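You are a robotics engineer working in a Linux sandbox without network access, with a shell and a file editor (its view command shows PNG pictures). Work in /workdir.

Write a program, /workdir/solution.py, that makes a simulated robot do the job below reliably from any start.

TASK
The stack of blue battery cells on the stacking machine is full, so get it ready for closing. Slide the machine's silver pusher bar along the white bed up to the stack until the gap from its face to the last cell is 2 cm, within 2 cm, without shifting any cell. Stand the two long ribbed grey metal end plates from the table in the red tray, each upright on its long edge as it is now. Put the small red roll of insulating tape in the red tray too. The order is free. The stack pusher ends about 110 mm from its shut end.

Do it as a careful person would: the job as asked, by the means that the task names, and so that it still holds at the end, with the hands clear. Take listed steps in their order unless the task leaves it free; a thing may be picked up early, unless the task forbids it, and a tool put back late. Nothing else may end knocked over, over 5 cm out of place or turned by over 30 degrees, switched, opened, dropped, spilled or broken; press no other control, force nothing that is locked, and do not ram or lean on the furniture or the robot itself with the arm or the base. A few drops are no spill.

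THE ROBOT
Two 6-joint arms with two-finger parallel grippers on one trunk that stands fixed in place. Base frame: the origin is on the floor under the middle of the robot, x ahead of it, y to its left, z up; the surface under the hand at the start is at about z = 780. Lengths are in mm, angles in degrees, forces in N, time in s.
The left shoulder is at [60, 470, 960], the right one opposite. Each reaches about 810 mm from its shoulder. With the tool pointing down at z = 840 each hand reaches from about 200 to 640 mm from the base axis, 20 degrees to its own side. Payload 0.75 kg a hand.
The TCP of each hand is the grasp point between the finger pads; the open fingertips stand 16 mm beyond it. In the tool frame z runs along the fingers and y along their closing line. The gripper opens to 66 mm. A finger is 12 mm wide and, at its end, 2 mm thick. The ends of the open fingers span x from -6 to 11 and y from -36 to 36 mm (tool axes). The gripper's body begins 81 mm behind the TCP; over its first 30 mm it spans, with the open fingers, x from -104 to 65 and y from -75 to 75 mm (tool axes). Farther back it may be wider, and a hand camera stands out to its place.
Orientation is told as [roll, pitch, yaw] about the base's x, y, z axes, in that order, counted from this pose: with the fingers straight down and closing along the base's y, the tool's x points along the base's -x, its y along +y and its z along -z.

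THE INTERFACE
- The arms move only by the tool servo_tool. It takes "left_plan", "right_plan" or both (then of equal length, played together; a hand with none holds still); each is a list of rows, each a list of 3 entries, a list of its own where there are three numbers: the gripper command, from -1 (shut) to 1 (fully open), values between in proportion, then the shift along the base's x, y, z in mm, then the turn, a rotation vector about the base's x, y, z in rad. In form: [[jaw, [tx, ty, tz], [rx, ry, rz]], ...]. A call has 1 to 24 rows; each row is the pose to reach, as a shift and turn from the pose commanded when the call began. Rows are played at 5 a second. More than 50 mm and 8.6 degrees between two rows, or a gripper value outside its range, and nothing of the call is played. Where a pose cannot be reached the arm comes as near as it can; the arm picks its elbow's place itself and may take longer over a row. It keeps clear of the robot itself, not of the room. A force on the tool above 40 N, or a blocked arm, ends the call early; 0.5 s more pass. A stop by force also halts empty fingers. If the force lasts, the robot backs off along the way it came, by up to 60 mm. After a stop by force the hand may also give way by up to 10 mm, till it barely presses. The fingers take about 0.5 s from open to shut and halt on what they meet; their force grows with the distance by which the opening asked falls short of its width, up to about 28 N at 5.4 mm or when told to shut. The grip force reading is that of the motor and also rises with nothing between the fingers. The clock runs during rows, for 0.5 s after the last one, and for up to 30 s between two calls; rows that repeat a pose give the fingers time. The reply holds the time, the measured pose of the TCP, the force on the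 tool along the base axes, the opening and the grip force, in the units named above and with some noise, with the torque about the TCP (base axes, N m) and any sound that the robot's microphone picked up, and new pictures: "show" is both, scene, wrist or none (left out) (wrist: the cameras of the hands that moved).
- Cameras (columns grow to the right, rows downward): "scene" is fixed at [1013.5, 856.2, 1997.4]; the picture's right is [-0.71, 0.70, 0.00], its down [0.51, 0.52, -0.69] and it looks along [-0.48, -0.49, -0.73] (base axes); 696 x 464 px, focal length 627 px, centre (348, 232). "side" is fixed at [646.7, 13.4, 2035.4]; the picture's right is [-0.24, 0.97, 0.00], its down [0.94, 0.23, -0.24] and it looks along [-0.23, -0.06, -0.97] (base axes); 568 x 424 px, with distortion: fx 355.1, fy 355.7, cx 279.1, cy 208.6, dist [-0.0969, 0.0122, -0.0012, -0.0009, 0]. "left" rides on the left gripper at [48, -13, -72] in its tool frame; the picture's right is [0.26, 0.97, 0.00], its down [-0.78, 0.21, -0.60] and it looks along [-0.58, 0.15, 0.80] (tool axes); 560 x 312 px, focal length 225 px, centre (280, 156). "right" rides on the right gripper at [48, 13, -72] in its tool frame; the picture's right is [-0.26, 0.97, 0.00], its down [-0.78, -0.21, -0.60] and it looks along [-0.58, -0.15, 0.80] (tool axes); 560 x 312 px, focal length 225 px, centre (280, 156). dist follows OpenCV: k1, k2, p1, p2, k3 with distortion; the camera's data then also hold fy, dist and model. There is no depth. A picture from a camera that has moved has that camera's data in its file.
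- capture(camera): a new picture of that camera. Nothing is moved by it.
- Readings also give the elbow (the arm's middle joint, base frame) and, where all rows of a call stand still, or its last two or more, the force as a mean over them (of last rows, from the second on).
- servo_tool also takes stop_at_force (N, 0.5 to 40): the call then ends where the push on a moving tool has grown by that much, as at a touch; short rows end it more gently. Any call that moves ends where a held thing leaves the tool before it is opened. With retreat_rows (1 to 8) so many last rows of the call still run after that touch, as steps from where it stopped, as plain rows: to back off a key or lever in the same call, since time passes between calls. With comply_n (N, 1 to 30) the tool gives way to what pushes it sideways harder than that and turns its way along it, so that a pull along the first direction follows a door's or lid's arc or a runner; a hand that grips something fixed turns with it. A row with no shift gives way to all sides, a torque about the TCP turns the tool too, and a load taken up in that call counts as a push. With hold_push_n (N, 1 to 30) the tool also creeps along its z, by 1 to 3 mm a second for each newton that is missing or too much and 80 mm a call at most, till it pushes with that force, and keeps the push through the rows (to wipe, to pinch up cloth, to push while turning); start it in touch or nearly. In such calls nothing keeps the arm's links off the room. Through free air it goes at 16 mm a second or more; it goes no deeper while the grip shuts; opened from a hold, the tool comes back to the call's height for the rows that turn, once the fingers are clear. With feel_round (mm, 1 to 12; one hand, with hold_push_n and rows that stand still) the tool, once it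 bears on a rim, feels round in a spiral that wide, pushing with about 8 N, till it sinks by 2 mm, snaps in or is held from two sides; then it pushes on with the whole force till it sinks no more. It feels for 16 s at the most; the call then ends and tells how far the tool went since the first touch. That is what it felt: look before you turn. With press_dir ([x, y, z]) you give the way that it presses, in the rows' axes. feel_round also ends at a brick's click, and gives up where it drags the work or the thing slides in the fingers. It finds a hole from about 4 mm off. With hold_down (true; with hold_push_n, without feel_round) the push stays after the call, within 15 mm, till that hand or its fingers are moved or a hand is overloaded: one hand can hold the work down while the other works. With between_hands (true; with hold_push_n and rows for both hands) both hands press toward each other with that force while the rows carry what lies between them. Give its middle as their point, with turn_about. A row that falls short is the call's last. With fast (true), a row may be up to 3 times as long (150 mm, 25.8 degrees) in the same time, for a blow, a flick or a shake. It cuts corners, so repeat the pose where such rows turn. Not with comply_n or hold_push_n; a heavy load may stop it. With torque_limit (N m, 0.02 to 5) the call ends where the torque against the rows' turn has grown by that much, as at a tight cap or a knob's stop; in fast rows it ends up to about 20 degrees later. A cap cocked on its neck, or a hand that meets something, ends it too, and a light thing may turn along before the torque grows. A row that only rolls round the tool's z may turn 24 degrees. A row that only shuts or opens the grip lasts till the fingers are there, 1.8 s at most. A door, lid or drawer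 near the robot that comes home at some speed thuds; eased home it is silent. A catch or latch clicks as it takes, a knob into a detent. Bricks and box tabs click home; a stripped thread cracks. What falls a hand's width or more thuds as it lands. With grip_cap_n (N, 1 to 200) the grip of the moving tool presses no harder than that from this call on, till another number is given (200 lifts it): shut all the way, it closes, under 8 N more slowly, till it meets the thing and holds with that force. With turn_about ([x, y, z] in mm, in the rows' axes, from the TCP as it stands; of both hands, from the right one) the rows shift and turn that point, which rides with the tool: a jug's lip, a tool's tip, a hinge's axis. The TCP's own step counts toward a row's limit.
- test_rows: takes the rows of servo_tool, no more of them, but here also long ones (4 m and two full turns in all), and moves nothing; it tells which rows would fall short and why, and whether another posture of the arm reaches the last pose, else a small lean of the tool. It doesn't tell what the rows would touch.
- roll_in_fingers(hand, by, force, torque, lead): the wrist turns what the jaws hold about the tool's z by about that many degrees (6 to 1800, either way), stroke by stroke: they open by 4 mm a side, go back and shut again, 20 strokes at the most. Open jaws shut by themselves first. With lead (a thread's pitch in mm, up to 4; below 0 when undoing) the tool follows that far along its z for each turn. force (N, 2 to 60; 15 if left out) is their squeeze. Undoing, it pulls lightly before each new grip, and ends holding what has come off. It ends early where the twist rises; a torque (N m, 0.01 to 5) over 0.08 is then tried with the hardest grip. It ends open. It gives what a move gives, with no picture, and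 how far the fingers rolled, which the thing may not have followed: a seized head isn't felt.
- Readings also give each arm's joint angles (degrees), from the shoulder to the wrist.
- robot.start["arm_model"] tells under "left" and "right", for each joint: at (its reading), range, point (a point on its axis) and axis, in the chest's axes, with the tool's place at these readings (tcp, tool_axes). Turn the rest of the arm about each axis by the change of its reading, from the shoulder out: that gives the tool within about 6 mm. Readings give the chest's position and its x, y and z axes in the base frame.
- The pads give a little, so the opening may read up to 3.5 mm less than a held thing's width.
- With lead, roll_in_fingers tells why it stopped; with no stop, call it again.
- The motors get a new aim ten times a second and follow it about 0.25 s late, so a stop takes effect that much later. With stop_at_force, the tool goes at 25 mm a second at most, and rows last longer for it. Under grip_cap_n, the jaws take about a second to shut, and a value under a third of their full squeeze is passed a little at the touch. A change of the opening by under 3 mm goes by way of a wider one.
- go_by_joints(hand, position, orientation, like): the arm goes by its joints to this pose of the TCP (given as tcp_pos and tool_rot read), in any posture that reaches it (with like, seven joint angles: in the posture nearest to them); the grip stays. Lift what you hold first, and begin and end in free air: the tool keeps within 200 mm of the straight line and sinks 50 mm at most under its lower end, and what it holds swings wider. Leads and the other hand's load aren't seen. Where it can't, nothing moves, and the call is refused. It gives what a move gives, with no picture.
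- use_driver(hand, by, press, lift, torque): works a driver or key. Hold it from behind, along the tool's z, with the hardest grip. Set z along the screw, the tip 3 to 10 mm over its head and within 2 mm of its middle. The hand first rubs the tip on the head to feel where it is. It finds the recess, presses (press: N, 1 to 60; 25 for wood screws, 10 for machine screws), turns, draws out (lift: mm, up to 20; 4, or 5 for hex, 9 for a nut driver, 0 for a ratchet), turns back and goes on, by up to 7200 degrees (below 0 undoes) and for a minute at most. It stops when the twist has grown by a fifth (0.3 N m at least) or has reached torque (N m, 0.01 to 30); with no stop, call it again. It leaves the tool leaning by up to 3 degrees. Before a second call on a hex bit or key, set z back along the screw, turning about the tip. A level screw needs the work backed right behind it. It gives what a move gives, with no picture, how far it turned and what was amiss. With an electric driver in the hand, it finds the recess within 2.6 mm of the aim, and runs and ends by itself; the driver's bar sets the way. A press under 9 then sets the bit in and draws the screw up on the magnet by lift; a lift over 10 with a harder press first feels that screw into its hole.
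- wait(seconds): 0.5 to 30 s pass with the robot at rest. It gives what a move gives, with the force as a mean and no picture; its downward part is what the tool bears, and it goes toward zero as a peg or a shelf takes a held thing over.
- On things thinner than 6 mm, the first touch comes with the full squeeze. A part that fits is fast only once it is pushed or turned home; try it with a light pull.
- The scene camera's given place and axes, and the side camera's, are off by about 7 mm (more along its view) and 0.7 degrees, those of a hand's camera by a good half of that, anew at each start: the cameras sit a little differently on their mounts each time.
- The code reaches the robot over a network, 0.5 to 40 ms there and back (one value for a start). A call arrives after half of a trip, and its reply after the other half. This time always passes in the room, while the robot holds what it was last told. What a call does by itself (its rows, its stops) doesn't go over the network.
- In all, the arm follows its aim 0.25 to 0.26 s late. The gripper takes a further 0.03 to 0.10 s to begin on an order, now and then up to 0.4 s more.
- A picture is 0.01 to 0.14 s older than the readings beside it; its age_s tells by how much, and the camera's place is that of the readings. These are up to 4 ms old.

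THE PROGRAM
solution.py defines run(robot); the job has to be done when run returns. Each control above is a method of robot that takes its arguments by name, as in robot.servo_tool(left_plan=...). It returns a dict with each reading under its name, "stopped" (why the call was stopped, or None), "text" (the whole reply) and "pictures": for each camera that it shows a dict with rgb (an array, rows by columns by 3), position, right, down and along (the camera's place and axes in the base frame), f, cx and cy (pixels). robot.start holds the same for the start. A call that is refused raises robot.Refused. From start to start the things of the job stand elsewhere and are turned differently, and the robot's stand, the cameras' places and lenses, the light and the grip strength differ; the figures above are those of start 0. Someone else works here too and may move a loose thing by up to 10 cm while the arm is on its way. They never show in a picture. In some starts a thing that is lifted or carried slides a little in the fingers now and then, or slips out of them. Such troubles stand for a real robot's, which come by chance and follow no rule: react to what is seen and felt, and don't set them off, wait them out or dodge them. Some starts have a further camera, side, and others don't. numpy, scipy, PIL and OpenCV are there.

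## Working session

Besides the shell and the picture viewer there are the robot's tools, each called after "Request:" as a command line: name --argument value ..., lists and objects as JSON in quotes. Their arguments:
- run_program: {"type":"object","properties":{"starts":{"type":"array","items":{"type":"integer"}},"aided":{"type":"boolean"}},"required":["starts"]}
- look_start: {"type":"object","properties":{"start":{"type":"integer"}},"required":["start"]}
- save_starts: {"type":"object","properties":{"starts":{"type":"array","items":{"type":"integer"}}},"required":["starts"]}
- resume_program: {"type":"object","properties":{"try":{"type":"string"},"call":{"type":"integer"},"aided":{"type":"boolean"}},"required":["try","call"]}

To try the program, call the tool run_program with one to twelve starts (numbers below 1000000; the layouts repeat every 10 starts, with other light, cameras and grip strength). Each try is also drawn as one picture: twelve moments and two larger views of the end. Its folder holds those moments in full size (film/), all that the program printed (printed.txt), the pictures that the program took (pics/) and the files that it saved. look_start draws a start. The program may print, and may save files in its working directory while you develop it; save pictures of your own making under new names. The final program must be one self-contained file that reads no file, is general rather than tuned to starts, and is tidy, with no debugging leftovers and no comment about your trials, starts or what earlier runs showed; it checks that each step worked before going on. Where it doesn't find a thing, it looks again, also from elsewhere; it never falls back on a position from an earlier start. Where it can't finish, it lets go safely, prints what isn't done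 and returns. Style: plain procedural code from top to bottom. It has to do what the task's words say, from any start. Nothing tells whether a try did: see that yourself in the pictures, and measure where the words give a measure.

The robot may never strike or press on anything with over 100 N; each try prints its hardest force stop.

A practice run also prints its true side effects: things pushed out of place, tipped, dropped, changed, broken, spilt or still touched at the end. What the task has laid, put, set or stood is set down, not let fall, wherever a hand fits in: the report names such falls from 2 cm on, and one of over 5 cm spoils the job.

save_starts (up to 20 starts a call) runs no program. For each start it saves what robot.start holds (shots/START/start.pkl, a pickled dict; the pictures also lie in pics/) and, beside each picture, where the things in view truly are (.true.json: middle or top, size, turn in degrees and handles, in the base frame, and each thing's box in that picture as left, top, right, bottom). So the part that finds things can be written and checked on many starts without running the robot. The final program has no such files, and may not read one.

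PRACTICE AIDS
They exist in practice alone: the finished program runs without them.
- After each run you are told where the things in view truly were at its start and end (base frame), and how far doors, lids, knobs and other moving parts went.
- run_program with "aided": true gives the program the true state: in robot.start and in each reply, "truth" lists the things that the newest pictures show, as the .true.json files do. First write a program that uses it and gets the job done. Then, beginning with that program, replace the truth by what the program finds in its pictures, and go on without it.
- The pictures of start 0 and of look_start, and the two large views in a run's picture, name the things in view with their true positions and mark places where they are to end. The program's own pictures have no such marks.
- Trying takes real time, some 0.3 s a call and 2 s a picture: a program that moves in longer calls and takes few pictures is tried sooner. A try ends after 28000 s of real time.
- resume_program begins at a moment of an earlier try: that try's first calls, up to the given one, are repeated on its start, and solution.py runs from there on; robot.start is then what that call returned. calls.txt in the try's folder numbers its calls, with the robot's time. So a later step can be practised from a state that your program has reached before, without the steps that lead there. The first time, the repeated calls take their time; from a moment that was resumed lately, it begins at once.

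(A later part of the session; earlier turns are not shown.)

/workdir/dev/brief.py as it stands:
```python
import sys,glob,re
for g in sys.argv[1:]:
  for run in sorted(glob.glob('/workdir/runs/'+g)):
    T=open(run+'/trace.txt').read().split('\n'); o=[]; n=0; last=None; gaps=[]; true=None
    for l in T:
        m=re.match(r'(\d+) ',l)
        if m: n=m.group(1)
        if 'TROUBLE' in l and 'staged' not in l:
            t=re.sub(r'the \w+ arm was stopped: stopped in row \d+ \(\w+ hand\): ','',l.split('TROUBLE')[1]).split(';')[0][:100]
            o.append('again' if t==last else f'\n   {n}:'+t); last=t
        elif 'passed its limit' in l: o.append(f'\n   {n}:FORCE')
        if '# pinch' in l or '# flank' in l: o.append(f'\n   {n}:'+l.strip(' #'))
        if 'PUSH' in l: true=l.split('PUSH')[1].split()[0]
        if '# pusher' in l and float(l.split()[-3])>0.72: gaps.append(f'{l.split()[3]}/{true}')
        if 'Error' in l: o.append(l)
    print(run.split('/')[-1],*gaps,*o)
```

Request:
run_program --starts '[1300,1301,1302,1303,1304,1305,1306,1307,1308,1309]'

```text
start 1300: the program ran to its end; ended at 250 s after 231 calls; force stops 0; side effects: none; picture: runs/035_start1300/film.png
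truly, at the start (base frame, mm): stack pusher middle [788.0, 301.0, 899.0], slid to -150.0 (shut 90.0, open -500.0); ribbed end plate middle [274.0, 424.0, 816.0], turned 6.0 degrees; reject tray middle [395.0, 106.0, 805.0], turned 172.0 degrees; ribbed end plate middle [353.0, 400.0, 816.0], turned 0.0 degrees; insulating tape middle [390.0, -147.0, 789.0], turned 17.0 degrees; busbar middle [425.0, 563.0, 787.0], turned -87.0 degrees; busbar middle [473.0, 563.0, 787.0], turned -91.0 degrees; busbar middle [425.0, 619.0, 787.0], turned -93.0 degrees; stack press button middle [560.0, -485.0, 832.0], slid to -0.0 (shut 0.0, open 5.0); busbar tray middle [450.0, 620.0, 790.0], turned -90.0 degrees; pusher back button middle [560.0, -430.0, 832.0], slid to -0.0 (shut 0.0, open 5.0); busbar middle [473.0, 619.0, 787.0], turned -94.0 degrees; cell call button middle [560.0, -540.0, 832.0], slid to -0.0 (shut 0.0, open 5.0); clamp switch middle [560.0, -608.0, 838.0], turned to -45.0 degrees (shut -45.0, open 45.0); busbar middle [425.0, 675.0, 787.0], turned -94.0 degrees
truly, at the end (base frame, mm): stack pusher middle [788.0, 174.0, 899.0], slid to -23.1 (shut 90.0, open -500.0); ribbed end plate middle [402.0, 171.0, 820.0], turned 78.0 degrees; reject tray middle [395.0, 106.0, 805.0], turned 172.0 degrees; ribbed end plate middle [395.0, 115.0, 820.0], turned 78.0 degrees; insulating tape middle [289.0, 69.0, 793.0], turned 52.0 degrees; busbar middle [425.0, 563.0, 787.0], turned -87.0 degrees; busbar middle [473.0, 563.0, 787.0], turned -91.0 degrees; pusher back button middle [560.0, -430.0, 832.0], slid to -0.0 (shut 0.0, open 5.0); busbar middle [425.0, 619.0, 787.0], turned -93.0 degrees; stack press button middle [560.0, -485.0, 832.0], slid to -0.0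 (shut 0.0, open 5.0); busbar tray middle [450.0, 620.0, 790.0], turned -90.0 degrees; cell call button middle [560.0, -540.0, 832.0], slid to -0.0 (shut 0.0, open 5.0); busbar middle [473.0, 619.0, 787.0], turned -94.0 degrees; busbar middle [425.0, 675.0, 787.0], turned -94.0 degrees; clamp switch middle [560.0, -608.0, 838.0], turned to -45.0 degrees (shut -45.0, open 45.0); busbar middle [473.0, 675.0, 787.0], turned -89.0 degrees
truly, parts that move: stack pusher slides from 90 (shut) to -500 (open) mm: -150 at the start, -150 to -23.1 on the way, -23.1 at the end; stack press button slides from 0 (shut) to 5 (open) mm: -0 at the start, -0 to -0 on the way, -0 at the end; pusher back button slides from 0 (shut) to 5 (open) mm: -0 at the start, -0 to -0 on the way, -0 at the end; cell call button slides from 0 (shut) to 5 (open) mm: -0 at the start, -0 to -0 on the way, -0 at the end; clamp switch turns from -45 (shut) to 45 (open) degrees: -45 at the start, -45 to -45 on the way, -45 at the end; hold-down clamp slides from 0 (shut) to 10 (open) mm: -0 at the start, -0 to -0 on the way, -0 at the end

start 1301: the program ran to its end; ended at 248 s after 216 calls; force stops 0; side effects: none; picture: runs/035_start1301/film.png
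truly, at the start (base frame, mm): stack pusher middle [788.0, 301.0, 899.0], slid to -150.0 (shut 90.0, open -500.0); ribbed end plate middle [283.0, 400.0, 816.0], turned 0.0 degrees; reject tray middle [345.0, 70.0, 805.0], turned -90.0 degrees; ribbed end plate middle [353.0, 400.0, 816.0], turned 0.0 degrees; insulating tape middle [364.0, -160.0, 789.0], turned -127.0 degrees; stack press button middle [560.0, -485.0, 832.0], slid to -0.0 (shut 0.0, open 5.0); pusher back button middle [560.0, -430.0, 832.0], slid to -0.0 (shut 0.0, open 5.0); busbar middle [425.0, 563.0, 787.0], turned -87.0 degrees; cell call button middle [560.0, -540.0, 832.0], slid to -0.0 (shut 0.0, open 5.0); clamp switch middle [560.0, -608.0, 838.0], turned to -45.0 degrees (shut -45.0, open 45.0); busbar middle [473.0, 563.0, 787.0], turned -91.0 degrees
truly, at the end (base frame, mm): stack pusher middle [788.0, 170.0, 899.0], slid to -19.1 (shut 90.0, open -500.0); ribbed end plate middle [274.0, 70.0, 820.0], turned -2.0 degrees; reject tray middle [345.0, 70.0, 805.0], turned -90.0 degrees; ribbed end plate middle [333.0, 71.0, 820.0], turned -2.0 degrees; insulating tape middle [396.0, 17.0, 793.0], turned -177.0 degrees; busbar middle [425.0, 563.0, 787.0], turned -87.0 degrees; pusher back button middle [560.0, -430.0, 832.0], slid to -0.0 (shut 0.0, open 5.0); stack press button middle [560.0, -485.0, 832.0], slid to -0.0 (shut 0.0, open 5.0); busbar middle [473.0, 563.0, 787.0], turned -91.0 degrees; busbar middle [425.0, 619.0, 787.0], turned -93.0 degrees; cell call button middle [560.0, -540.0, 832.0], slid to -0.0 (shut 0.0, open 5.0); busbar tray middle [450.0, 620.0, 790.0], turned -90.0 degrees; busbar middle [473.0, 619.0, 787.0], turned -94.0 degrees; clamp switch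 middle [560.0, -608.0, 838.0], turned to -45.0 degrees (shut -45.0, open 45.0); busbar middle [425.0, 675.0, 787.0], turned -94.0 degrees; busbar middle [473.0, 675.0, 787.0], turned -89.0 degrees
truly, parts that move: stack pusher slides from 90 (shut) to -500 (open) mm: -150 at the start, -150 to -19.1 on the way, -19.1 at the end; stack press button slides from 0 (shut) to 5 (open) mm: -0 at the start, -0 to -0 on the way, -0 at the end; pusher back button slides from 0 (shut) to 5 (open) mm: -0 at the start, -0 to -0 on the way, -0 at the end; cell call button slides from 0 (shut) to 5 (open) mm: -0 at the start, -0 to -0 on the way, -0 at the end; clamp switch turns from -45 (shut) to 45 (open) degrees: -45 at the start, -45 to -45 on the way, -45 at the end; hold-down clamp slides from 0 (shut) to 10 (open) mm: -0 at the start, -0 to -0 on the way, -0 at the end

start 1302: the program ran to its end; ended at 257 s after 223 calls; force stops 0; side effects: none; picture: runs/035_start1302/film.png
truly, at the start (base frame, mm): stack pusher middle [788.0, 301.0, 899.0], slid to -150.0 (shut 90.0, open -500.0); ribbed end plate middle [283.0, 400.0, 816.0], turned 0.0 degrees; reject tray middle [345.0, 70.0, 805.0], turned -90.0 degrees; ribbed end plate middle [336.0, 416.0, 816.0], turned 174.0 degrees; insulating tape middle [355.0, -207.0, 789.0], turned 117.0 degrees; stack press button middle [560.0, -485.0, 832.0], slid to -0.0 (shut 0.0, open 5.0); pusher back button middle [560.0, -430.0, 832.0], slid to -0.0 (shut 0.0, open 5.0); cell call button middle [560.0, -540.0, 832.0], slid to -0.0 (shut 0.0, open 5.0); clamp switch middle [560.0, -608.0, 838.0], turned to -45.0 degrees (shut -45.0, open 45.0)
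truly, at the end (base frame, mm): stack pusher middle [788.0, 172.0, 899.0], slid to -20.5 (shut 90.0, open -500.0); ribbed end plate middle [276.0, 69.0, 820.0], turned 0.0 degrees; reject tray middle [345.0, 70.0, 805.0], turned -90.0 degrees; ribbed end plate middle [334.0, 68.0, 820.0], turned 180.0 degrees; insulating tape middle [397.0, -31.0, 793.0], turned 158.0 degrees; busbar middle [425.0, 563.0, 787.0], turned -87.0 degrees; pusher back button middle [560.0, -430.0, 832.0], slid to -0.0 (shut 0.0, open 5.0); stack press button middle [560.0, -485.0, 832.0], slid to -0.0 (shut 0.0, open 5.0); busbar middle [473.0, 563.0, 787.0], turned -91.0 degrees; busbar middle [425.0, 619.0, 787.0], turned -93.0 degrees; cell call button middle [560.0, -540.0, 832.0], slid to -0.0 (shut 0.0, open 5.0); busbar tray middle [450.0, 620.0, 790.0], turned -90.0 degrees; busbar middle [473.0, 619.0, 787.0], turned -94.0 degrees; clamp switch middle [560.0, -608.0, 838.0], turned to -45.0 degrees (shut -45.0, open 45.0); busbar middle [425.0, 675.0, 787.0], turned -94.0 degrees; busbar middle [473.0, 675.0, 787.0], turned -89.0 degrees
truly, parts that move: stack pusher slides from 90 (shut) to -500 (open) mm: -150 at the start, -150 to -20.5 on the way, -20.5 at the end; stack press button slides from 0 (shut) to 5 (open) mm: -0 at the start, -0 to -0 on the way, -0 at the end; pusher back button slides from 0 (shut) to 5 (open) mm: -0 at the start, -0 to -0 on the way, -0 at the end; cell call button slides from 0 (shut) to 5 (open) mm: -0 at the start, -0 to -0 on the way, -0 at the end; clamp switch turns from -45 (shut) to 45 (open) degrees: -45 at the start, -45 to -45 on the way, -45 at the end; hold-down clamp slides from 0 (shut) to 10 (open) mm: -0 at the start, -0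 to -0 on the way, -0 at the end

start 1303: the program ran to its end; ended at 274 s after 237 calls; force stops 0; side effects: none; picture: runs/035_start1303/film.png
truly, at the start (base frame, mm): stack pusher middle [788.0, 301.0, 899.0], slid to -150.0 (shut 90.0, open -500.0); ribbed end plate middle [283.0, 400.0, 816.0], turned 0.0 degrees; reject tray middle [393.0, 94.0, 805.0], turned -171.0 degrees; ribbed end plate middle [441.0, 383.0, 816.0], turned -140.0 degrees; insulating tape middle [361.0, -123.0, 789.0], turned -130.0 degrees; stack press button middle [560.0, -485.0, 832.0], slid to -0.0 (shut 0.0, open 5.0); pusher back button middle [560.0, -430.0, 832.0], slid to -0.0 (shut 0.0, open 5.0); cell call button middle [560.0, -540.0, 832.0], slid to -0.0 (shut 0.0, open 5.0); clamp switch middle [560.0, -608.0, 838.0], turned to -45.0 degrees (shut -45.0, open 45.0)
truly, at the end (base frame, mm): stack pusher middle [788.0, 170.0, 899.0], slid to -18.5 (shut 90.0, open -500.0); ribbed end plate middle [381.0, 158.0, 820.0], turned 98.0 degrees; reject tray middle [393.0, 94.0, 805.0], turned -172.0 degrees; ribbed end plate middle [391.0, 102.0, 820.0], turned -82.0 degrees; insulating tape middle [300.0, 32.0, 793.0], turned -82.0 degrees; busbar middle [425.0, 563.0, 787.0], turned -87.0 degrees; pusher back button middle [560.0, -430.0, 832.0], slid to -0.0 (shut 0.0, open 5.0); busbar middle [473.0, 563.0, 787.0], turned -91.0 degrees; stack press button middle [560.0, -485.0, 832.0], slid to -0.0 (shut 0.0, open 5.0); busbar middle [425.0, 619.0, 787.0], turned -93.0 degrees; cell call button middle [560.0, -540.0, 832.0], slid to -0.0 (shut 0.0, open 5.0); busbar tray middle [450.0, 620.0, 790.0], turned -90.0 degrees; busbar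 middle [473.0, 619.0, 787.0], turned -94.0 degrees; clamp switch middle [560.0, -608.0, 838.0], turned to -45.0 degrees (shut -45.0, open 45.0); busbar middle [425.0, 675.0, 787.0], turned -94.0 degrees; busbar middle [473.0, 675.0, 787.0], turned -89.0 degrees
truly, parts that move: stack pusher slides from 90 (shut) to -500 (open) mm: -150 at the start, -150 to -18.5 on the way, -18.5 at the end; stack press button slides from 0 (shut) to 5 (open) mm: -0 at the start, -0 to -0 on the way, -0 at the end; pusher back button slides from 0 (shut) to 5 (open) mm: -0 at the start, -0 to -0 on the way, -0 at the end; cell call button slides from 0 (shut) to 5 (open) mm: -0 at the start, -0 to -0 on the way, -0 at the end; clamp switch turns from -45 (shut) to 45 (open) degrees: -45 at the start, -45 to -45 on the way, -45 at the end; middle cupboard left door turns from 0 (shut) to 110 (open) degrees: 0 at the start, 0 to 0 on the way, 0 at the end; hold-down clamp slides from 0 (shut) to 10 (open) mm: -0 at the start, -0 to -0 on the way, -0 at the end

start 1304: the program ran to its end; ended at 282 s after 261 calls; force stops 0; side effects: none; picture: runs/035_start1304/film.png
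truly, at the start (base frame, mm): stack pusher middle [788.0, 351.0, 899.0], slid to -150.0 (shut 90.0, open -500.0); ribbed end plate middle [311.0, 429.0, 816.0], turned -7.0 degrees; reject tray middle [412.0, 111.0, 805.0], turned -7.0 degrees; ribbed end plate middle [383.0, 394.0, 816.0], turned 5.0 degrees; insulating tape middle [337.0, -216.0, 789.0], turned 175.0 degrees; main switch middle [325.0, -757.0, 852.0], turned to 0.0 degrees (shut -90.0, open 0.0); cell call button middle [560.0, -490.0, 832.0], slid to -0.0 (shut 0.0, open 5.0); stack press button middle [560.0, -435.0, 832.0], slid to -0.0 (shut 0.0, open 5.0); clamp switch middle [560.0, -558.0, 838.0], turned to -45.0 degrees (shut -45.0, open 45.0); pusher back button middle [560.0, -380.0, 832.0], slid to -0.0 (shut 0.0, open 5.0); busbar middle [425.0, 613.0, 787.0], turned -87.0 degrees; busbar middle [473.0, 613.0, 787.0], turned -91.0 degrees
truly, at the end (base frame, mm): stack pusher middle [788.0, 222.0, 899.0], slid to -21.4 (shut 90.0, open -500.0); ribbed end plate middle [420.0, 188.0, 820.0], turned 83.0 degrees; reject tray middle [411.0, 115.0, 805.0], turned -6.0 degrees; ribbed end plate middle [413.0, 130.0, 820.0], turned 83.0 degrees; insulating tape middle [350.0, 71.0, 793.0], turned -150.0 degrees; stack press button middle [560.0, -435.0, 832.0], slid to -0.0 (shut 0.0, open 5.0); cell call button middle [560.0, -490.0, 832.0], slid to -0.0 (shut 0.0, open 5.0); pusher back button middle [560.0, -380.0, 832.0], slid to -0.0 (shut 0.0, open 5.0); busbar middle [425.0, 613.0, 787.0], turned -87.0 degrees; clamp switch middle [560.0, -558.0, 838.0], turned to -45.0 degrees (shut -45.0, open 45.0); busbar middle [473.0, 613.0, 787.0], turned -91.0 degrees; main switch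 middle [325.0, -757.0, 852.0], turned to 0.0 degrees (shut -90.0, open 0.0); busbar middle [425.0, 669.0, 787.0], turned -93.0 degrees; busbar tray middle [450.0, 670.0, 790.0], turned -90.0 degrees; busbar middle [473.0, 669.0, 787.0], turned -94.0 degrees
truly, parts that move: stack pusher slides from 90 (shut) to -500 (open) mm: -150 at the start, -150.1 to -21.4 on the way, -21.4 at the end; main switch turns from -90 (shut) to 0 (open) degrees: 0 at the start, 0 to 0 on the way, 0 at the end; cell call button slides from 0 (shut) to 5 (open) mm: -0 at the start, -0 to -0 on the way, -0 at the end; stack press button slides from 0 (shut) to 5 (open) mm: -0 at the start, -0 to -0 on the way, -0 at the end; clamp switch turns from -45 (shut) to 45 (open) degrees: -45 at the start, -45 to -45 on the way, -45 at the end; pusher back button slides from 0 (shut) to 5 (open) mm: -0 at the start, -0 to -0 on the way, -0 at the end

start 1305: the program ran to its end; ended at 253 s after 234 calls; force stops 0; side effects: none; picture: runs/035_start1305/film.png
truly, at the start (base frame, mm): stack pusher middle [788.0, 351.0, 899.0], slid to -150.0 (shut 90.0, open -500.0); ribbed end plate middle [283.0, 450.0, 816.0], turned 0.0 degrees; reject tray middle [417.0, 54.0, 805.0], turned -5.0 degrees; ribbed end plate middle [353.0, 450.0, 816.0], turned 0.0 degrees; insulating tape middle [331.0, -140.0, 789.0], turned -1.0 degrees; cell call button middle [560.0, -490.0, 832.0], slid to -0.0 (shut 0.0, open 5.0); stack press button middle [560.0, -435.0, 832.0], slid to -0.0 (shut 0.0, open 5.0); main switch middle [325.0, -757.0, 852.0], turned to 0.0 degrees (shut -90.0, open 0.0); clamp switch middle [560.0, -558.0, 838.0], turned to -45.0 degrees (shut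 -45.0, open 45.0); pusher back button middle [560.0, -380.0, 832.0], slid to -0.0 (shut 0.0, open 5.0)
truly, at the end (base frame, mm): stack pusher middle [788.0, 223.0, 899.0], slid to -22.3 (shut 90.0, open -500.0); ribbed end plate middle [424.0, 123.0, 820.0], turned 86.0 degrees; reject tray middle [417.0, 54.0, 805.0], turned -5.0 degrees; ribbed end plate middle [419.0, 66.0, 820.0], turned 86.0 degrees; insulating tape middle [313.0, 10.0, 793.0], turned 37.0 degrees; stack press button middle [560.0, -435.0, 832.0], slid to -0.0 (shut 0.0, open 5.0); pusher back button middle [560.0, -380.0, 832.0], slid to -0.0 (shut 0.0, open 5.0); cell call button middle [560.0, -490.0, 832.0], slid to -0.0 (shut 0.0, open 5.0); busbar middle [425.0, 613.0, 787.0], turned -87.0 degrees; clamp switch middle [560.0, -558.0, 838.0], turned to -45.0 degrees (shut -45.0, open 45.0); busbar middle [473.0, 613.0, 787.0], turned -91.0 degrees; main switch middle [325.0, -757.0, 852.0], turned to 0.0 degrees (shut -90.0, open 0.0); busbar middle [425.0, 669.0, 787.0], turned -93.0 degrees; busbar tray middle [450.0, 670.0, 790.0], turned -90.0 degrees; busbar middle [473.0, 669.0, 787.0], turned -94.0 degrees
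truly, parts that move: stack pusher slides from 90 (shut) to -500 (open) mm: -150 at the start, -150.1 to -22.3 on the way, -22.3 at the end; cell call button slides from 0 (shut) to 5 (open) mm: -0 at the start, -0 to -0 on the way, -0 at the end; stack press button slides from 0 (shut) to 5 (open) mm: -0 at the start, -0 to -0 on the way, -0 at the end; main switch turns from -90 (shut) to 0 (open) degrees: 0 at the start, 0 to 0 on the way, 0 at the end; clamp switch turns from -45 (shut) to 45 (open) degrees: -45 at the start, -45 to -45 on the way, -45 at the end; pusher back button slides from 0 (shut) to 5 (open) mm: -0 at the start, -0 to -0 on the way, -0 at the end

start 1306: the program ran to its end; ended at 247 s after 226 calls; force stops 0; side effects: none; picture: runs/035_start1306/film.png
truly, at the start (base frame, mm): stack pusher middle [788.0, 301.0, 899.0], slid to -150.0 (shut 90.0, open -500.0); ribbed end plate middle [274.0, 456.0, 816.0], turned -4.0 degrees; reject tray middle [371.0, 45.0, 805.0], turned 173.0 degrees; ribbed end plate middle [353.0, 410.0, 816.0], turned 1.0 degrees; insulating tape middle [333.0, -157.0, 789.0], turned 129.0 degrees; busbar middle [425.0, 563.0, 787.0], turned -87.0 degrees; busbar middle [473.0, 563.0, 787.0], turned -91.0 degrees; busbar middle [425.0, 619.0, 787.0], turned -93.0 degrees; busbar tray middle [450.0, 620.0, 790.0], turned -90.0 degrees; busbar middle [473.0, 619.0, 787.0], turned -94.0 degrees; stack press button middle [560.0, -485.0, 832.0], slid to -0.0 (shut 0.0, open 5.0); pusher back button middle [560.0, -430.0, 832.0], slid to -0.0 (shut 0.0, open 5.0); cell call button middle [560.0, -540.0, 832.0], slid to -0.0 (shut 0.0, open 5.0); busbar middle [425.0, 675.0,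 787.0], turned -94.0 degrees; busbar middle [473.0, 675.0, 787.0], turned -89.0 degrees; clamp switch middle [560.0, -608.0, 838.0], turned to -45.0 degrees (shut -45.0, open 45.0)
truly, at the end (base frame, mm): stack pusher middle [788.0, 169.0, 899.0], slid to -17.5 (shut 90.0, open -500.0); ribbed end plate middle [378.0, 113.0, 820.0], turned 80.0 degrees; reject tray middle [371.0, 45.0, 805.0], turned 173.0 degrees; ribbed end plate middle [370.0, 56.0, 820.0], turned 80.0 degrees; insulating tape middle [264.0, 3.0, 793.0], turned 161.0 degrees; busbar middle [425.0, 563.0, 787.0], turned -87.0 degrees; pusher back button middle [560.0, -430.0, 832.0], slid to -0.0 (shut 0.0, open 5.0); stack press button middle [560.0, -485.0, 832.0], slid to -0.0 (shut 0.0, open 5.0); busbar middle [473.0, 563.0, 787.0], turned -91.0 degrees; busbar middle [425.0, 619.0, 787.0], turned -93.0 degrees; cell call button middle [560.0, -540.0, 832.0], slid to -0.0 (shut 0.0, open 5.0); busbar tray middle [450.0, 620.0, 790.0], turned -90.0 degrees; busbar middle [473.0, 619.0, 787.0], turned -94.0 degrees; clamp switch middle [560.0, -608.0, 838.0], turned to -45.0 degrees (shut -45.0, open 45.0); busbar middle [425.0, 675.0, 787.0], turned -94.0 degrees; busbar middle [473.0, 675.0, 787.0], turned -89.0 degrees
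truly, parts that move: stack pusher slides from 90 (shut) to -500 (open) mm: -150 at the start, -150 to -17.5 on the way, -17.5 at the end; stack press button slides from 0 (shut) to 5 (open) mm: -0 at the start, -0 to -0 on the way, -0 at the end; pusher back button slides from 0 (shut) to 5 (open) mm: -0 at the start, -0 to -0 on the way, -0 at the end; cell call button slides from 0 (shut) to 5 (open) mm: -0 at the start, -0 to -0 on the way, -0 at the end; clamp switch turns from -45 (shut) to 45 (open) degrees: -45 at the start, -45 to -45 on the way, -45 at the end; middle cupboard left door turns from 0 (shut) to 110 (open) degrees: 0 at the start, 0 to 0 on the way, 0 at the end; hold-down clamp slides from 0 (shut) to 10 (open) mm: -0 at the start, -0 to -0 on the way, -0 at the end

start 1307: the program ran to its end; ended at 257 s after 234 calls; force stops 0; side effects: none; picture: runs/035_start1307/film.png
truly, at the start (base frame, mm): stack pusher middle [788.0, 301.0, 899.0], slid to -150.0 (shut 90.0, open -500.0); ribbed end plate middle [283.0, 400.0, 816.0], turned 0.0 degrees; reject tray middle [400.0, 52.0, 805.0], turned 165.0 degrees; ribbed end plate middle [353.0, 400.0, 816.0], turned 0.0 degrees; insulating tape middle [287.0, -191.0, 789.0], turned 50.0 degrees; stack press button middle [560.0, -485.0, 832.0], slid to -0.0 (shut 0.0, open 5.0); pusher back button middle [560.0, -430.0, 832.0], slid to -0.0 (shut 0.0, open 5.0); cell call button middle [560.0, -540.0, 832.0], slid to -0.0 (shut 0.0, open 5.0); clamp switch middle [560.0, -608.0, 838.0], turned to -45.0 degrees (shut -45.0, open 45.0)
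truly, at the end (base frame, mm): stack pusher middle [788.0, 174.0, 899.0], slid to -22.9 (shut 90.0, open -500.0); ribbed end plate middle [417.0, 121.0, 820.0], turned 76.0 degrees; reject tray middle [400.0, 53.0, 805.0], turned 165.0 degrees; ribbed end plate middle [402.0, 66.0, 820.0], turned 76.0 degrees; insulating tape middle [335.0, 16.0, 793.0], turned 75.0 degrees; busbar middle [425.0, 563.0, 787.0], turned -87.0 degrees; pusher back button middle [560.0, -430.0, 832.0], slid to -0.0 (shut 0.0, open 5.0); stack press button middle [560.0, -485.0, 832.0], slid to -0.0 (shut 0.0, open 5.0); busbar middle [473.0, 563.0, 787.0], turned -91.0 degrees; busbar middle [425.0, 619.0, 787.0], turned -93.0 degrees; cell call button middle [560.0, -540.0, 832.0], slid to -0.0 (shut 0.0, open 5.0); busbar tray middle [450.0, 620.0, 790.0], turned -90.0 degrees; busbar middle [473.0, 619.0, 787.0], turned -94.0 degrees; clamp switch middle [560.0, -608.0, 838.0], turned to -45.0 degrees (shut -45.0, open 45.0); busbar middle [425.0, 675.0, 787.0], turned -94.0 degrees; busbar middle [473.0, 675.0, 787.0], turned -89.0 degrees
truly, parts that move: stack pusher slides from 90 (shut) to -500 (open) mm: -150 at the start, -150.1 to -22.9 on the way, -22.9 at the end; stack press button slides from 0 (shut) to 5 (open) mm: -0 at the start, -0 to -0 on the way, -0 at the end; pusher back button slides from 0 (shut) to 5 (open) mm: -0 at the start, -0 to -0 on the way, -0 at the end; cell call button slides from 0 (shut) to 5 (open) mm: -0 at the start, -0 to -0 on the way, -0 at the end; clamp switch turns from -45 (shut) to 45 (open) degrees: -45 at the start, -45 to -45 on the way, -45 at the end; hold-down clamp slides from 0 (shut) to 10 (open) mm: -0 at the start, -0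 to -0 on the way, -0 at the end

start 1308: the program ran to its end; ended at 283 s after 253 calls; force stops 0; side effects: none; picture: runs/035_start1308/film.png
truly, at the start (base frame, mm): stack pusher middle [788.0, 301.0, 899.0], slid to -150.0 (shut 90.0, open -500.0); ribbed end plate middle [274.0, 424.0, 816.0], turned 8.0 degrees; reject tray middle [387.0, 65.0, 805.0], turned -156.0 degrees; ribbed end plate middle [353.0, 400.0, 816.0], turned 0.0 degrees; insulating tape middle [265.0, -142.0, 789.0], turned 1.0 degrees; stack press button middle [560.0, -485.0, 832.0], slid to -0.0 (shut 0.0, open 5.0); pusher back button middle [560.0, -430.0, 832.0], slid to -0.0 (shut 0.0, open 5.0); cell call button middle [560.0, -540.0, 832.0], slid to -0.0 (shut 0.0, open 5.0); clamp switch middle [560.0, -608.0, 838.0], turned to -45.0 degrees (shut -45.0, open 45.0)
truly, at the end (base frame, mm): stack pusher middle [788.0, 169.0, 899.0], slid to -17.5 (shut 90.0, open -500.0); ribbed end plate middle [362.0, 125.0, 820.0], turned -64.0 degrees; reject tray middle [387.0, 65.0, 805.0], turned -156.0 degrees; ribbed end plate middle [385.0, 74.0, 820.0], turned -65.0 degrees; insulating tape middle [314.0, -28.0, 793.0], turned -28.0 degrees; busbar middle [425.0, 563.0, 787.0], turned -87.0 degrees; pusher back button middle [560.0, -430.0, 832.0], slid to -0.0 (shut 0.0, open 5.0); stack press button middle [560.0, -485.0, 832.0], slid to -0.0 (shut 0.0, open 5.0); busbar middle [473.0, 563.0, 787.0], turned -91.0 degrees; cell call button middle [560.0, -540.0, 832.0], slid to -0.0 (shut 0.0, open 5.0); busbar middle [425.0, 619.0, 787.0], turned -93.0 degrees; busbar tray middle [450.0, 620.0, 790.0], turned -90.0 degrees; clamp switch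 middle [560.0, -608.0, 838.0], turned to -45.0 degrees (shut -45.0, open 45.0); busbar middle [473.0, 619.0, 787.0], turned -94.0 degrees; busbar middle [425.0, 675.0, 787.0], turned -94.0 degrees; busbar middle [473.0, 675.0, 787.0], turned -89.0 degrees
truly, parts that move: stack pusher slides from 90 (shut) to -500 (open) mm: -150 at the start, -150.3 to -17.5 on the way, -17.5 at the end; stack press button slides from 0 (shut) to 5 (open) mm: -0 at the start, -0 to -0 on the way, -0 at the end; pusher back button slides from 0 (shut) to 5 (open) mm: -0 at the start, -0 to -0 on the way, -0 at the end; cell call button slides from 0 (shut) to 5 (open) mm: -0 at the start, -0 to -0 on the way, -0 at the end; clamp switch turns from -45 (shut) to 45 (open) degrees: -45 at the start, -45 to -45 on the way, -45 at the end; middle cupboard right door turns from 0 (shut) to 110 (open) degrees: 0 at the start, 0 to 0 on the way, 0 at the end; middle cupboard left door turns from 0 (shut) to 110 (open) degrees: 0 at the start, 0 to 0 on the way, 0 at the end; hold-down clamp slides from 0 (shut) to 10 (open) mm: -0 at the start, -0 to -0 on the way, -0 at the end

start 1309: the program ran to its end; ended at 256 s after 225 calls; force stops 0; side effects: none; picture: runs/035_start1309/film.png
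truly, at the start (base frame, mm): stack pusher middle [788.0, 301.0, 899.0], slid to -150.0 (shut 90.0, open -500.0); ribbed end plate middle [274.0, 387.0, 816.0], turned -177.0 degrees; reject tray middle [404.0, 22.0, 805.0], turned 19.0 degrees; ribbed end plate middle [354.0, 354.0, 816.0], turned -11.0 degrees; insulating tape middle [367.0, -217.0, 789.0], turned 77.0 degrees; stack press button middle [560.0, -485.0, 832.0], slid to -0.0 (shut 0.0, open 5.0); pusher back button middle [560.0, -430.0, 832.0], slid to -0.0 (shut 0.0, open 5.0); busbar middle [425.0, 563.0, 787.0], turned -87.0 degrees; cell call button middle [560.0, -540.0, 832.0], slid to -0.0 (shut 0.0, open 5.0); busbar middle [473.0, 563.0, 787.0], turned -91.0 degrees; clamp switch middle [560.0, -608.0, 838.0], turned to -45.0 degrees (shut -45.0, open 45.0)
truly, at the end (base frame, mm): stack pusher middle [788.0, 173.0, 899.0], slid to -21.8 (shut 90.0, open -500.0); ribbed end plate middle [382.0, 88.0, 820.0], turned 107.0 degrees; reject tray middle [404.0, 22.0, 805.0], turned 19.0 degrees; ribbed end plate middle [400.0, 39.0, 820.0], turned -72.0 degrees; insulating tape middle [319.0, -63.0, 793.0], turned 65.0 degrees; busbar middle [425.0, 563.0, 787.0], turned -87.0 degrees; pusher back button middle [560.0, -430.0, 832.0], slid to -0.0 (shut 0.0, open 5.0); busbar middle [473.0, 563.0, 787.0], turned -91.0 degrees; stack press button middle [560.0, -485.0, 832.0], slid to -0.0 (shut 0.0, open 5.0); busbar middle [425.0, 619.0, 787.0], turned -93.0 degrees; busbar tray middle [450.0, 620.0, 790.0], turned -90.0 degrees; cell call button middle [560.0, -540.0, 832.0], slid to -0.0 (shut 0.0, open 5.0); busbar middle [473.0, 619.0, 787.0], turned -94.0 degrees; busbar middle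 [425.0, 675.0, 787.0], turned -94.0 degrees; clamp switch middle [560.0, -608.0, 838.0], turned to -45.0 degrees (shut -45.0, open 45.0); busbar middle [473.0, 675.0, 787.0], turned -89.0 degrees
truly, parts that move: stack pusher slides from 90 (shut) to -500 (open) mm: -150 at the start, -150 to -21.8 on the way, -21.8 at the end; stack press button slides from 0 (shut) to 5 (open) mm: -0 at the start, -0 to -0 on the way, -0 at the end; pusher back button slides from 0 (shut) to 5 (open) mm: -0 at the start, -0 to -0 on the way, -0 at the end; cell call button slides from 0 (shut) to 5 (open) mm: -0 at the start, -0 to -0 on the way, -0 at the end; clamp switch turns from -45 (shut) to 45 (open) degrees: -45 at the start, -45 to -45 on the way, -45 at the end; middle cupboard left door turns from 0 (shut) to 110 (open) degrees: 0 at the start, 0 to 0 on the way, 0 at the end; hold-down clamp slides from 0 (shut) to 10 (open) mm: -0 at the start, -0 to -0 on the way, -0 at the end
```

```bash
cd /workdir/dev; python3 brief.py '035_*'; cat ../runs/035_*/printed.txt
```

```text
035_start1300 148.6/None 78.4/None 22.6/None
035_start1301 148.6/None 76.3/None 18.0/None
035_start1302 151.7/None 76.9/None 21.6/None
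035_start1303 152.6/None 79.5/None 19.3/None
035_start1304 148.0/None 75.5/None 21.1/None 
   12: stow_tape the tape has moved
035_start1305 149.8/None 151.8/None 80.2/None 22.5/None
035_start1306 150.7/None 76.4/None 18.7/None
035_start1307 152.7/None 83.1/None 24.8/None
035_start1308 152.8/None 87.2/None 19.1/None
035_start1309 151.8/None 75.0/None 21.9/None
```

View /workdir/runs/035_start1304/film.png

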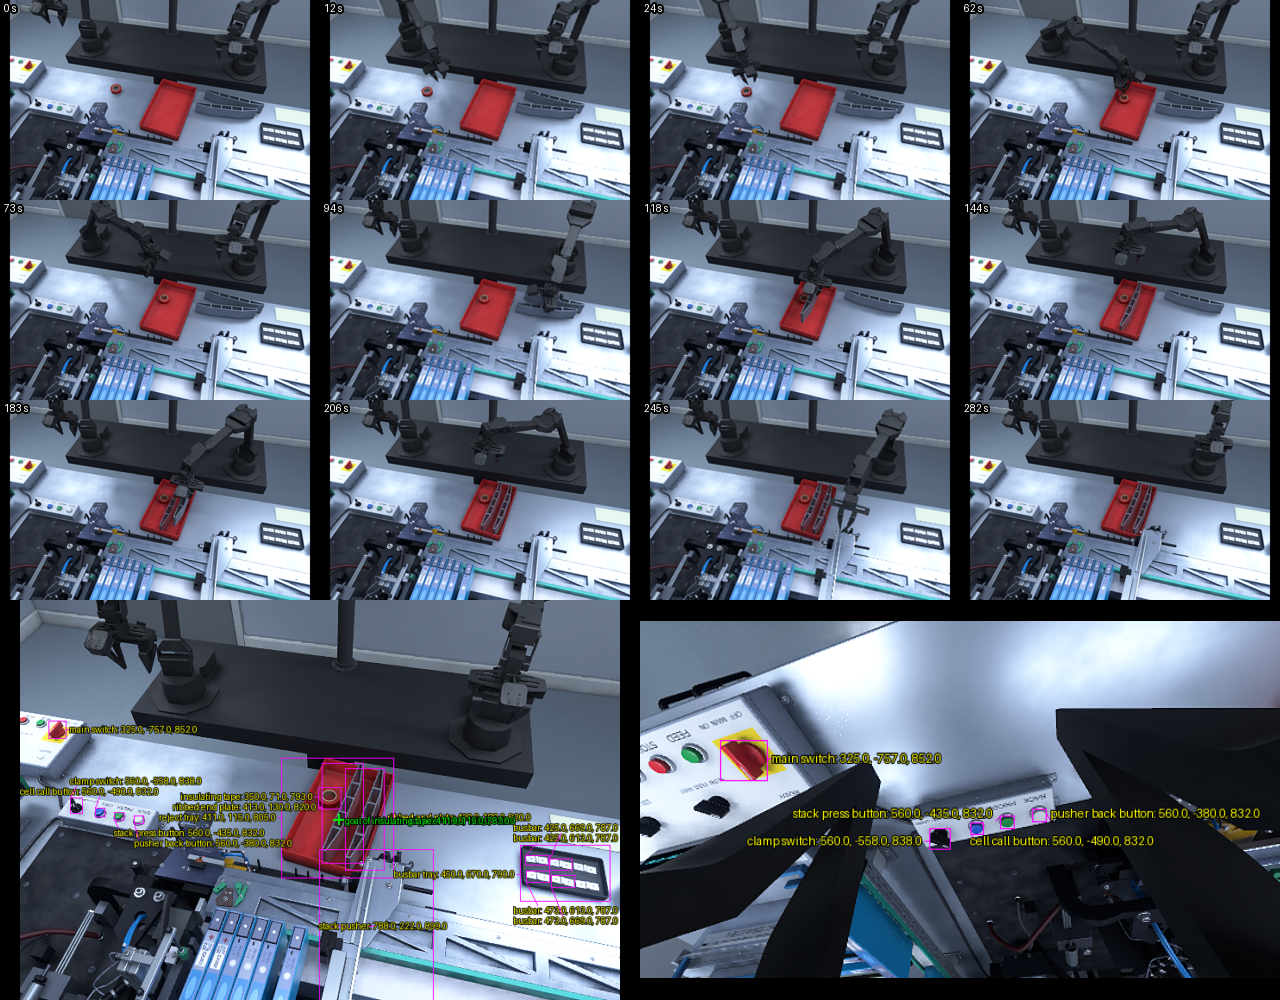

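```bash
cd /workdir/runs; grep -n '# scene tray\|# lean\|# calibrate\|# stowed\|TROUBLE\|# tip\|# tape way' 035_start1304/trace.txt | cut -c1-160; echo; grep -n '# stack\|# pusher' 035_start1305/trace.txt | cut -c1-170
```

```text
4:   # scene tray [404.2 114.5 772.2 173.1] 0.95
9:   # calibrate right [407.5 105.1 780.3 173.1 -2.0 -6.0 0.73] 1.00 0.63 19
23:   # tape way -1 10 29.15
33:   # TROUBLE stow_tape the tape has moved
40:   # calibrate right [407.4 104.9 781.6 173.1 -2.7 -5.7 0.64] 1.00 0.61 17
54:   # tape way -1 10 29.15
113:   # calibrate right [408.2 105.1 782.1 173.1 -2.8 -5.9 0.81] 1.00 0.59 12
118:   # calibrate right [385.7 112.3 777.5 173.0 2.2 -4.6 2.1] 0.80 0.74 11
123:   # calibrate right [407.6 106.0 784.1 173.1 -3.1 -5.6 0.75] 1.00 0.69 11
131:   # calibrate left [414.1 119.7 782.2 173.0 0.12 -0.14 1.1] 1.00 0.95 25
134:   # stowed
185:   # lean -0.14 -0.38 [0.48 9.4 64.1]
193:   # lean -0.11 -0.13 [-0.24 9.7 32.2]
204:   # lean -1.37 -2.62 [0.03 10.1 3.1]
218:   # calibrate left [413.7 119.4 781.9 173.0 0.07 -0.05 1.0] 0.98 0.95 25
223:   # stowed [3.8 16.0 2.6]
275:   # lean -0.17 -0.82 [-0.43 67.2 63.7]
283:   # lean 0.07 -0.35 [-0.52 67.8 31.9]
293:   # lean -1.38 -2.42 [0.45 67.5 3.3]
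304:   # calibrate left [413.1 122.3 781.9 173.1 0.06 0.03 0.03] 0.87 0.94 24
309:   # stowed [3.6 15.5 2.5] [3.6 75.7 2.8]

269:   # stack [0.00 -69.0 -6.0] 0.72 [949.8 128.9 873.0 -0.09 -0.32 -0.61 0.76] 0.95 1.00
270:   # pusher [0.04 149.8 0.15] 0.73 0.89 0.79
273:   # stack [0.00 -132.0 -6.0] 0.67 [948.6 126.8 873.0 -0.07 0.06 -0.74 0.59] 0.98 0.83
274:   # pusher [0.03 151.8 4.2] 1.00 0.79 1.00
298:   # stack [0.00 -72.0 -6.0] 0.76 [952.7 129.5 873.2 -0.11 -0.06 -0.88 0.86] 0.98 1.00
299:   # pusher [0.38 80.2 3.2] 0.98 0.98 1.00
322:   # stack [0.00 -39.0 -6.0] 0.74 [953.2 129.0 873.3 -0.10 -0.13 -0.84 0.81] 0.95 1.00
323:   # pusher [-0.15 22.5 -7.0] 0.91 0.72 1.00
```

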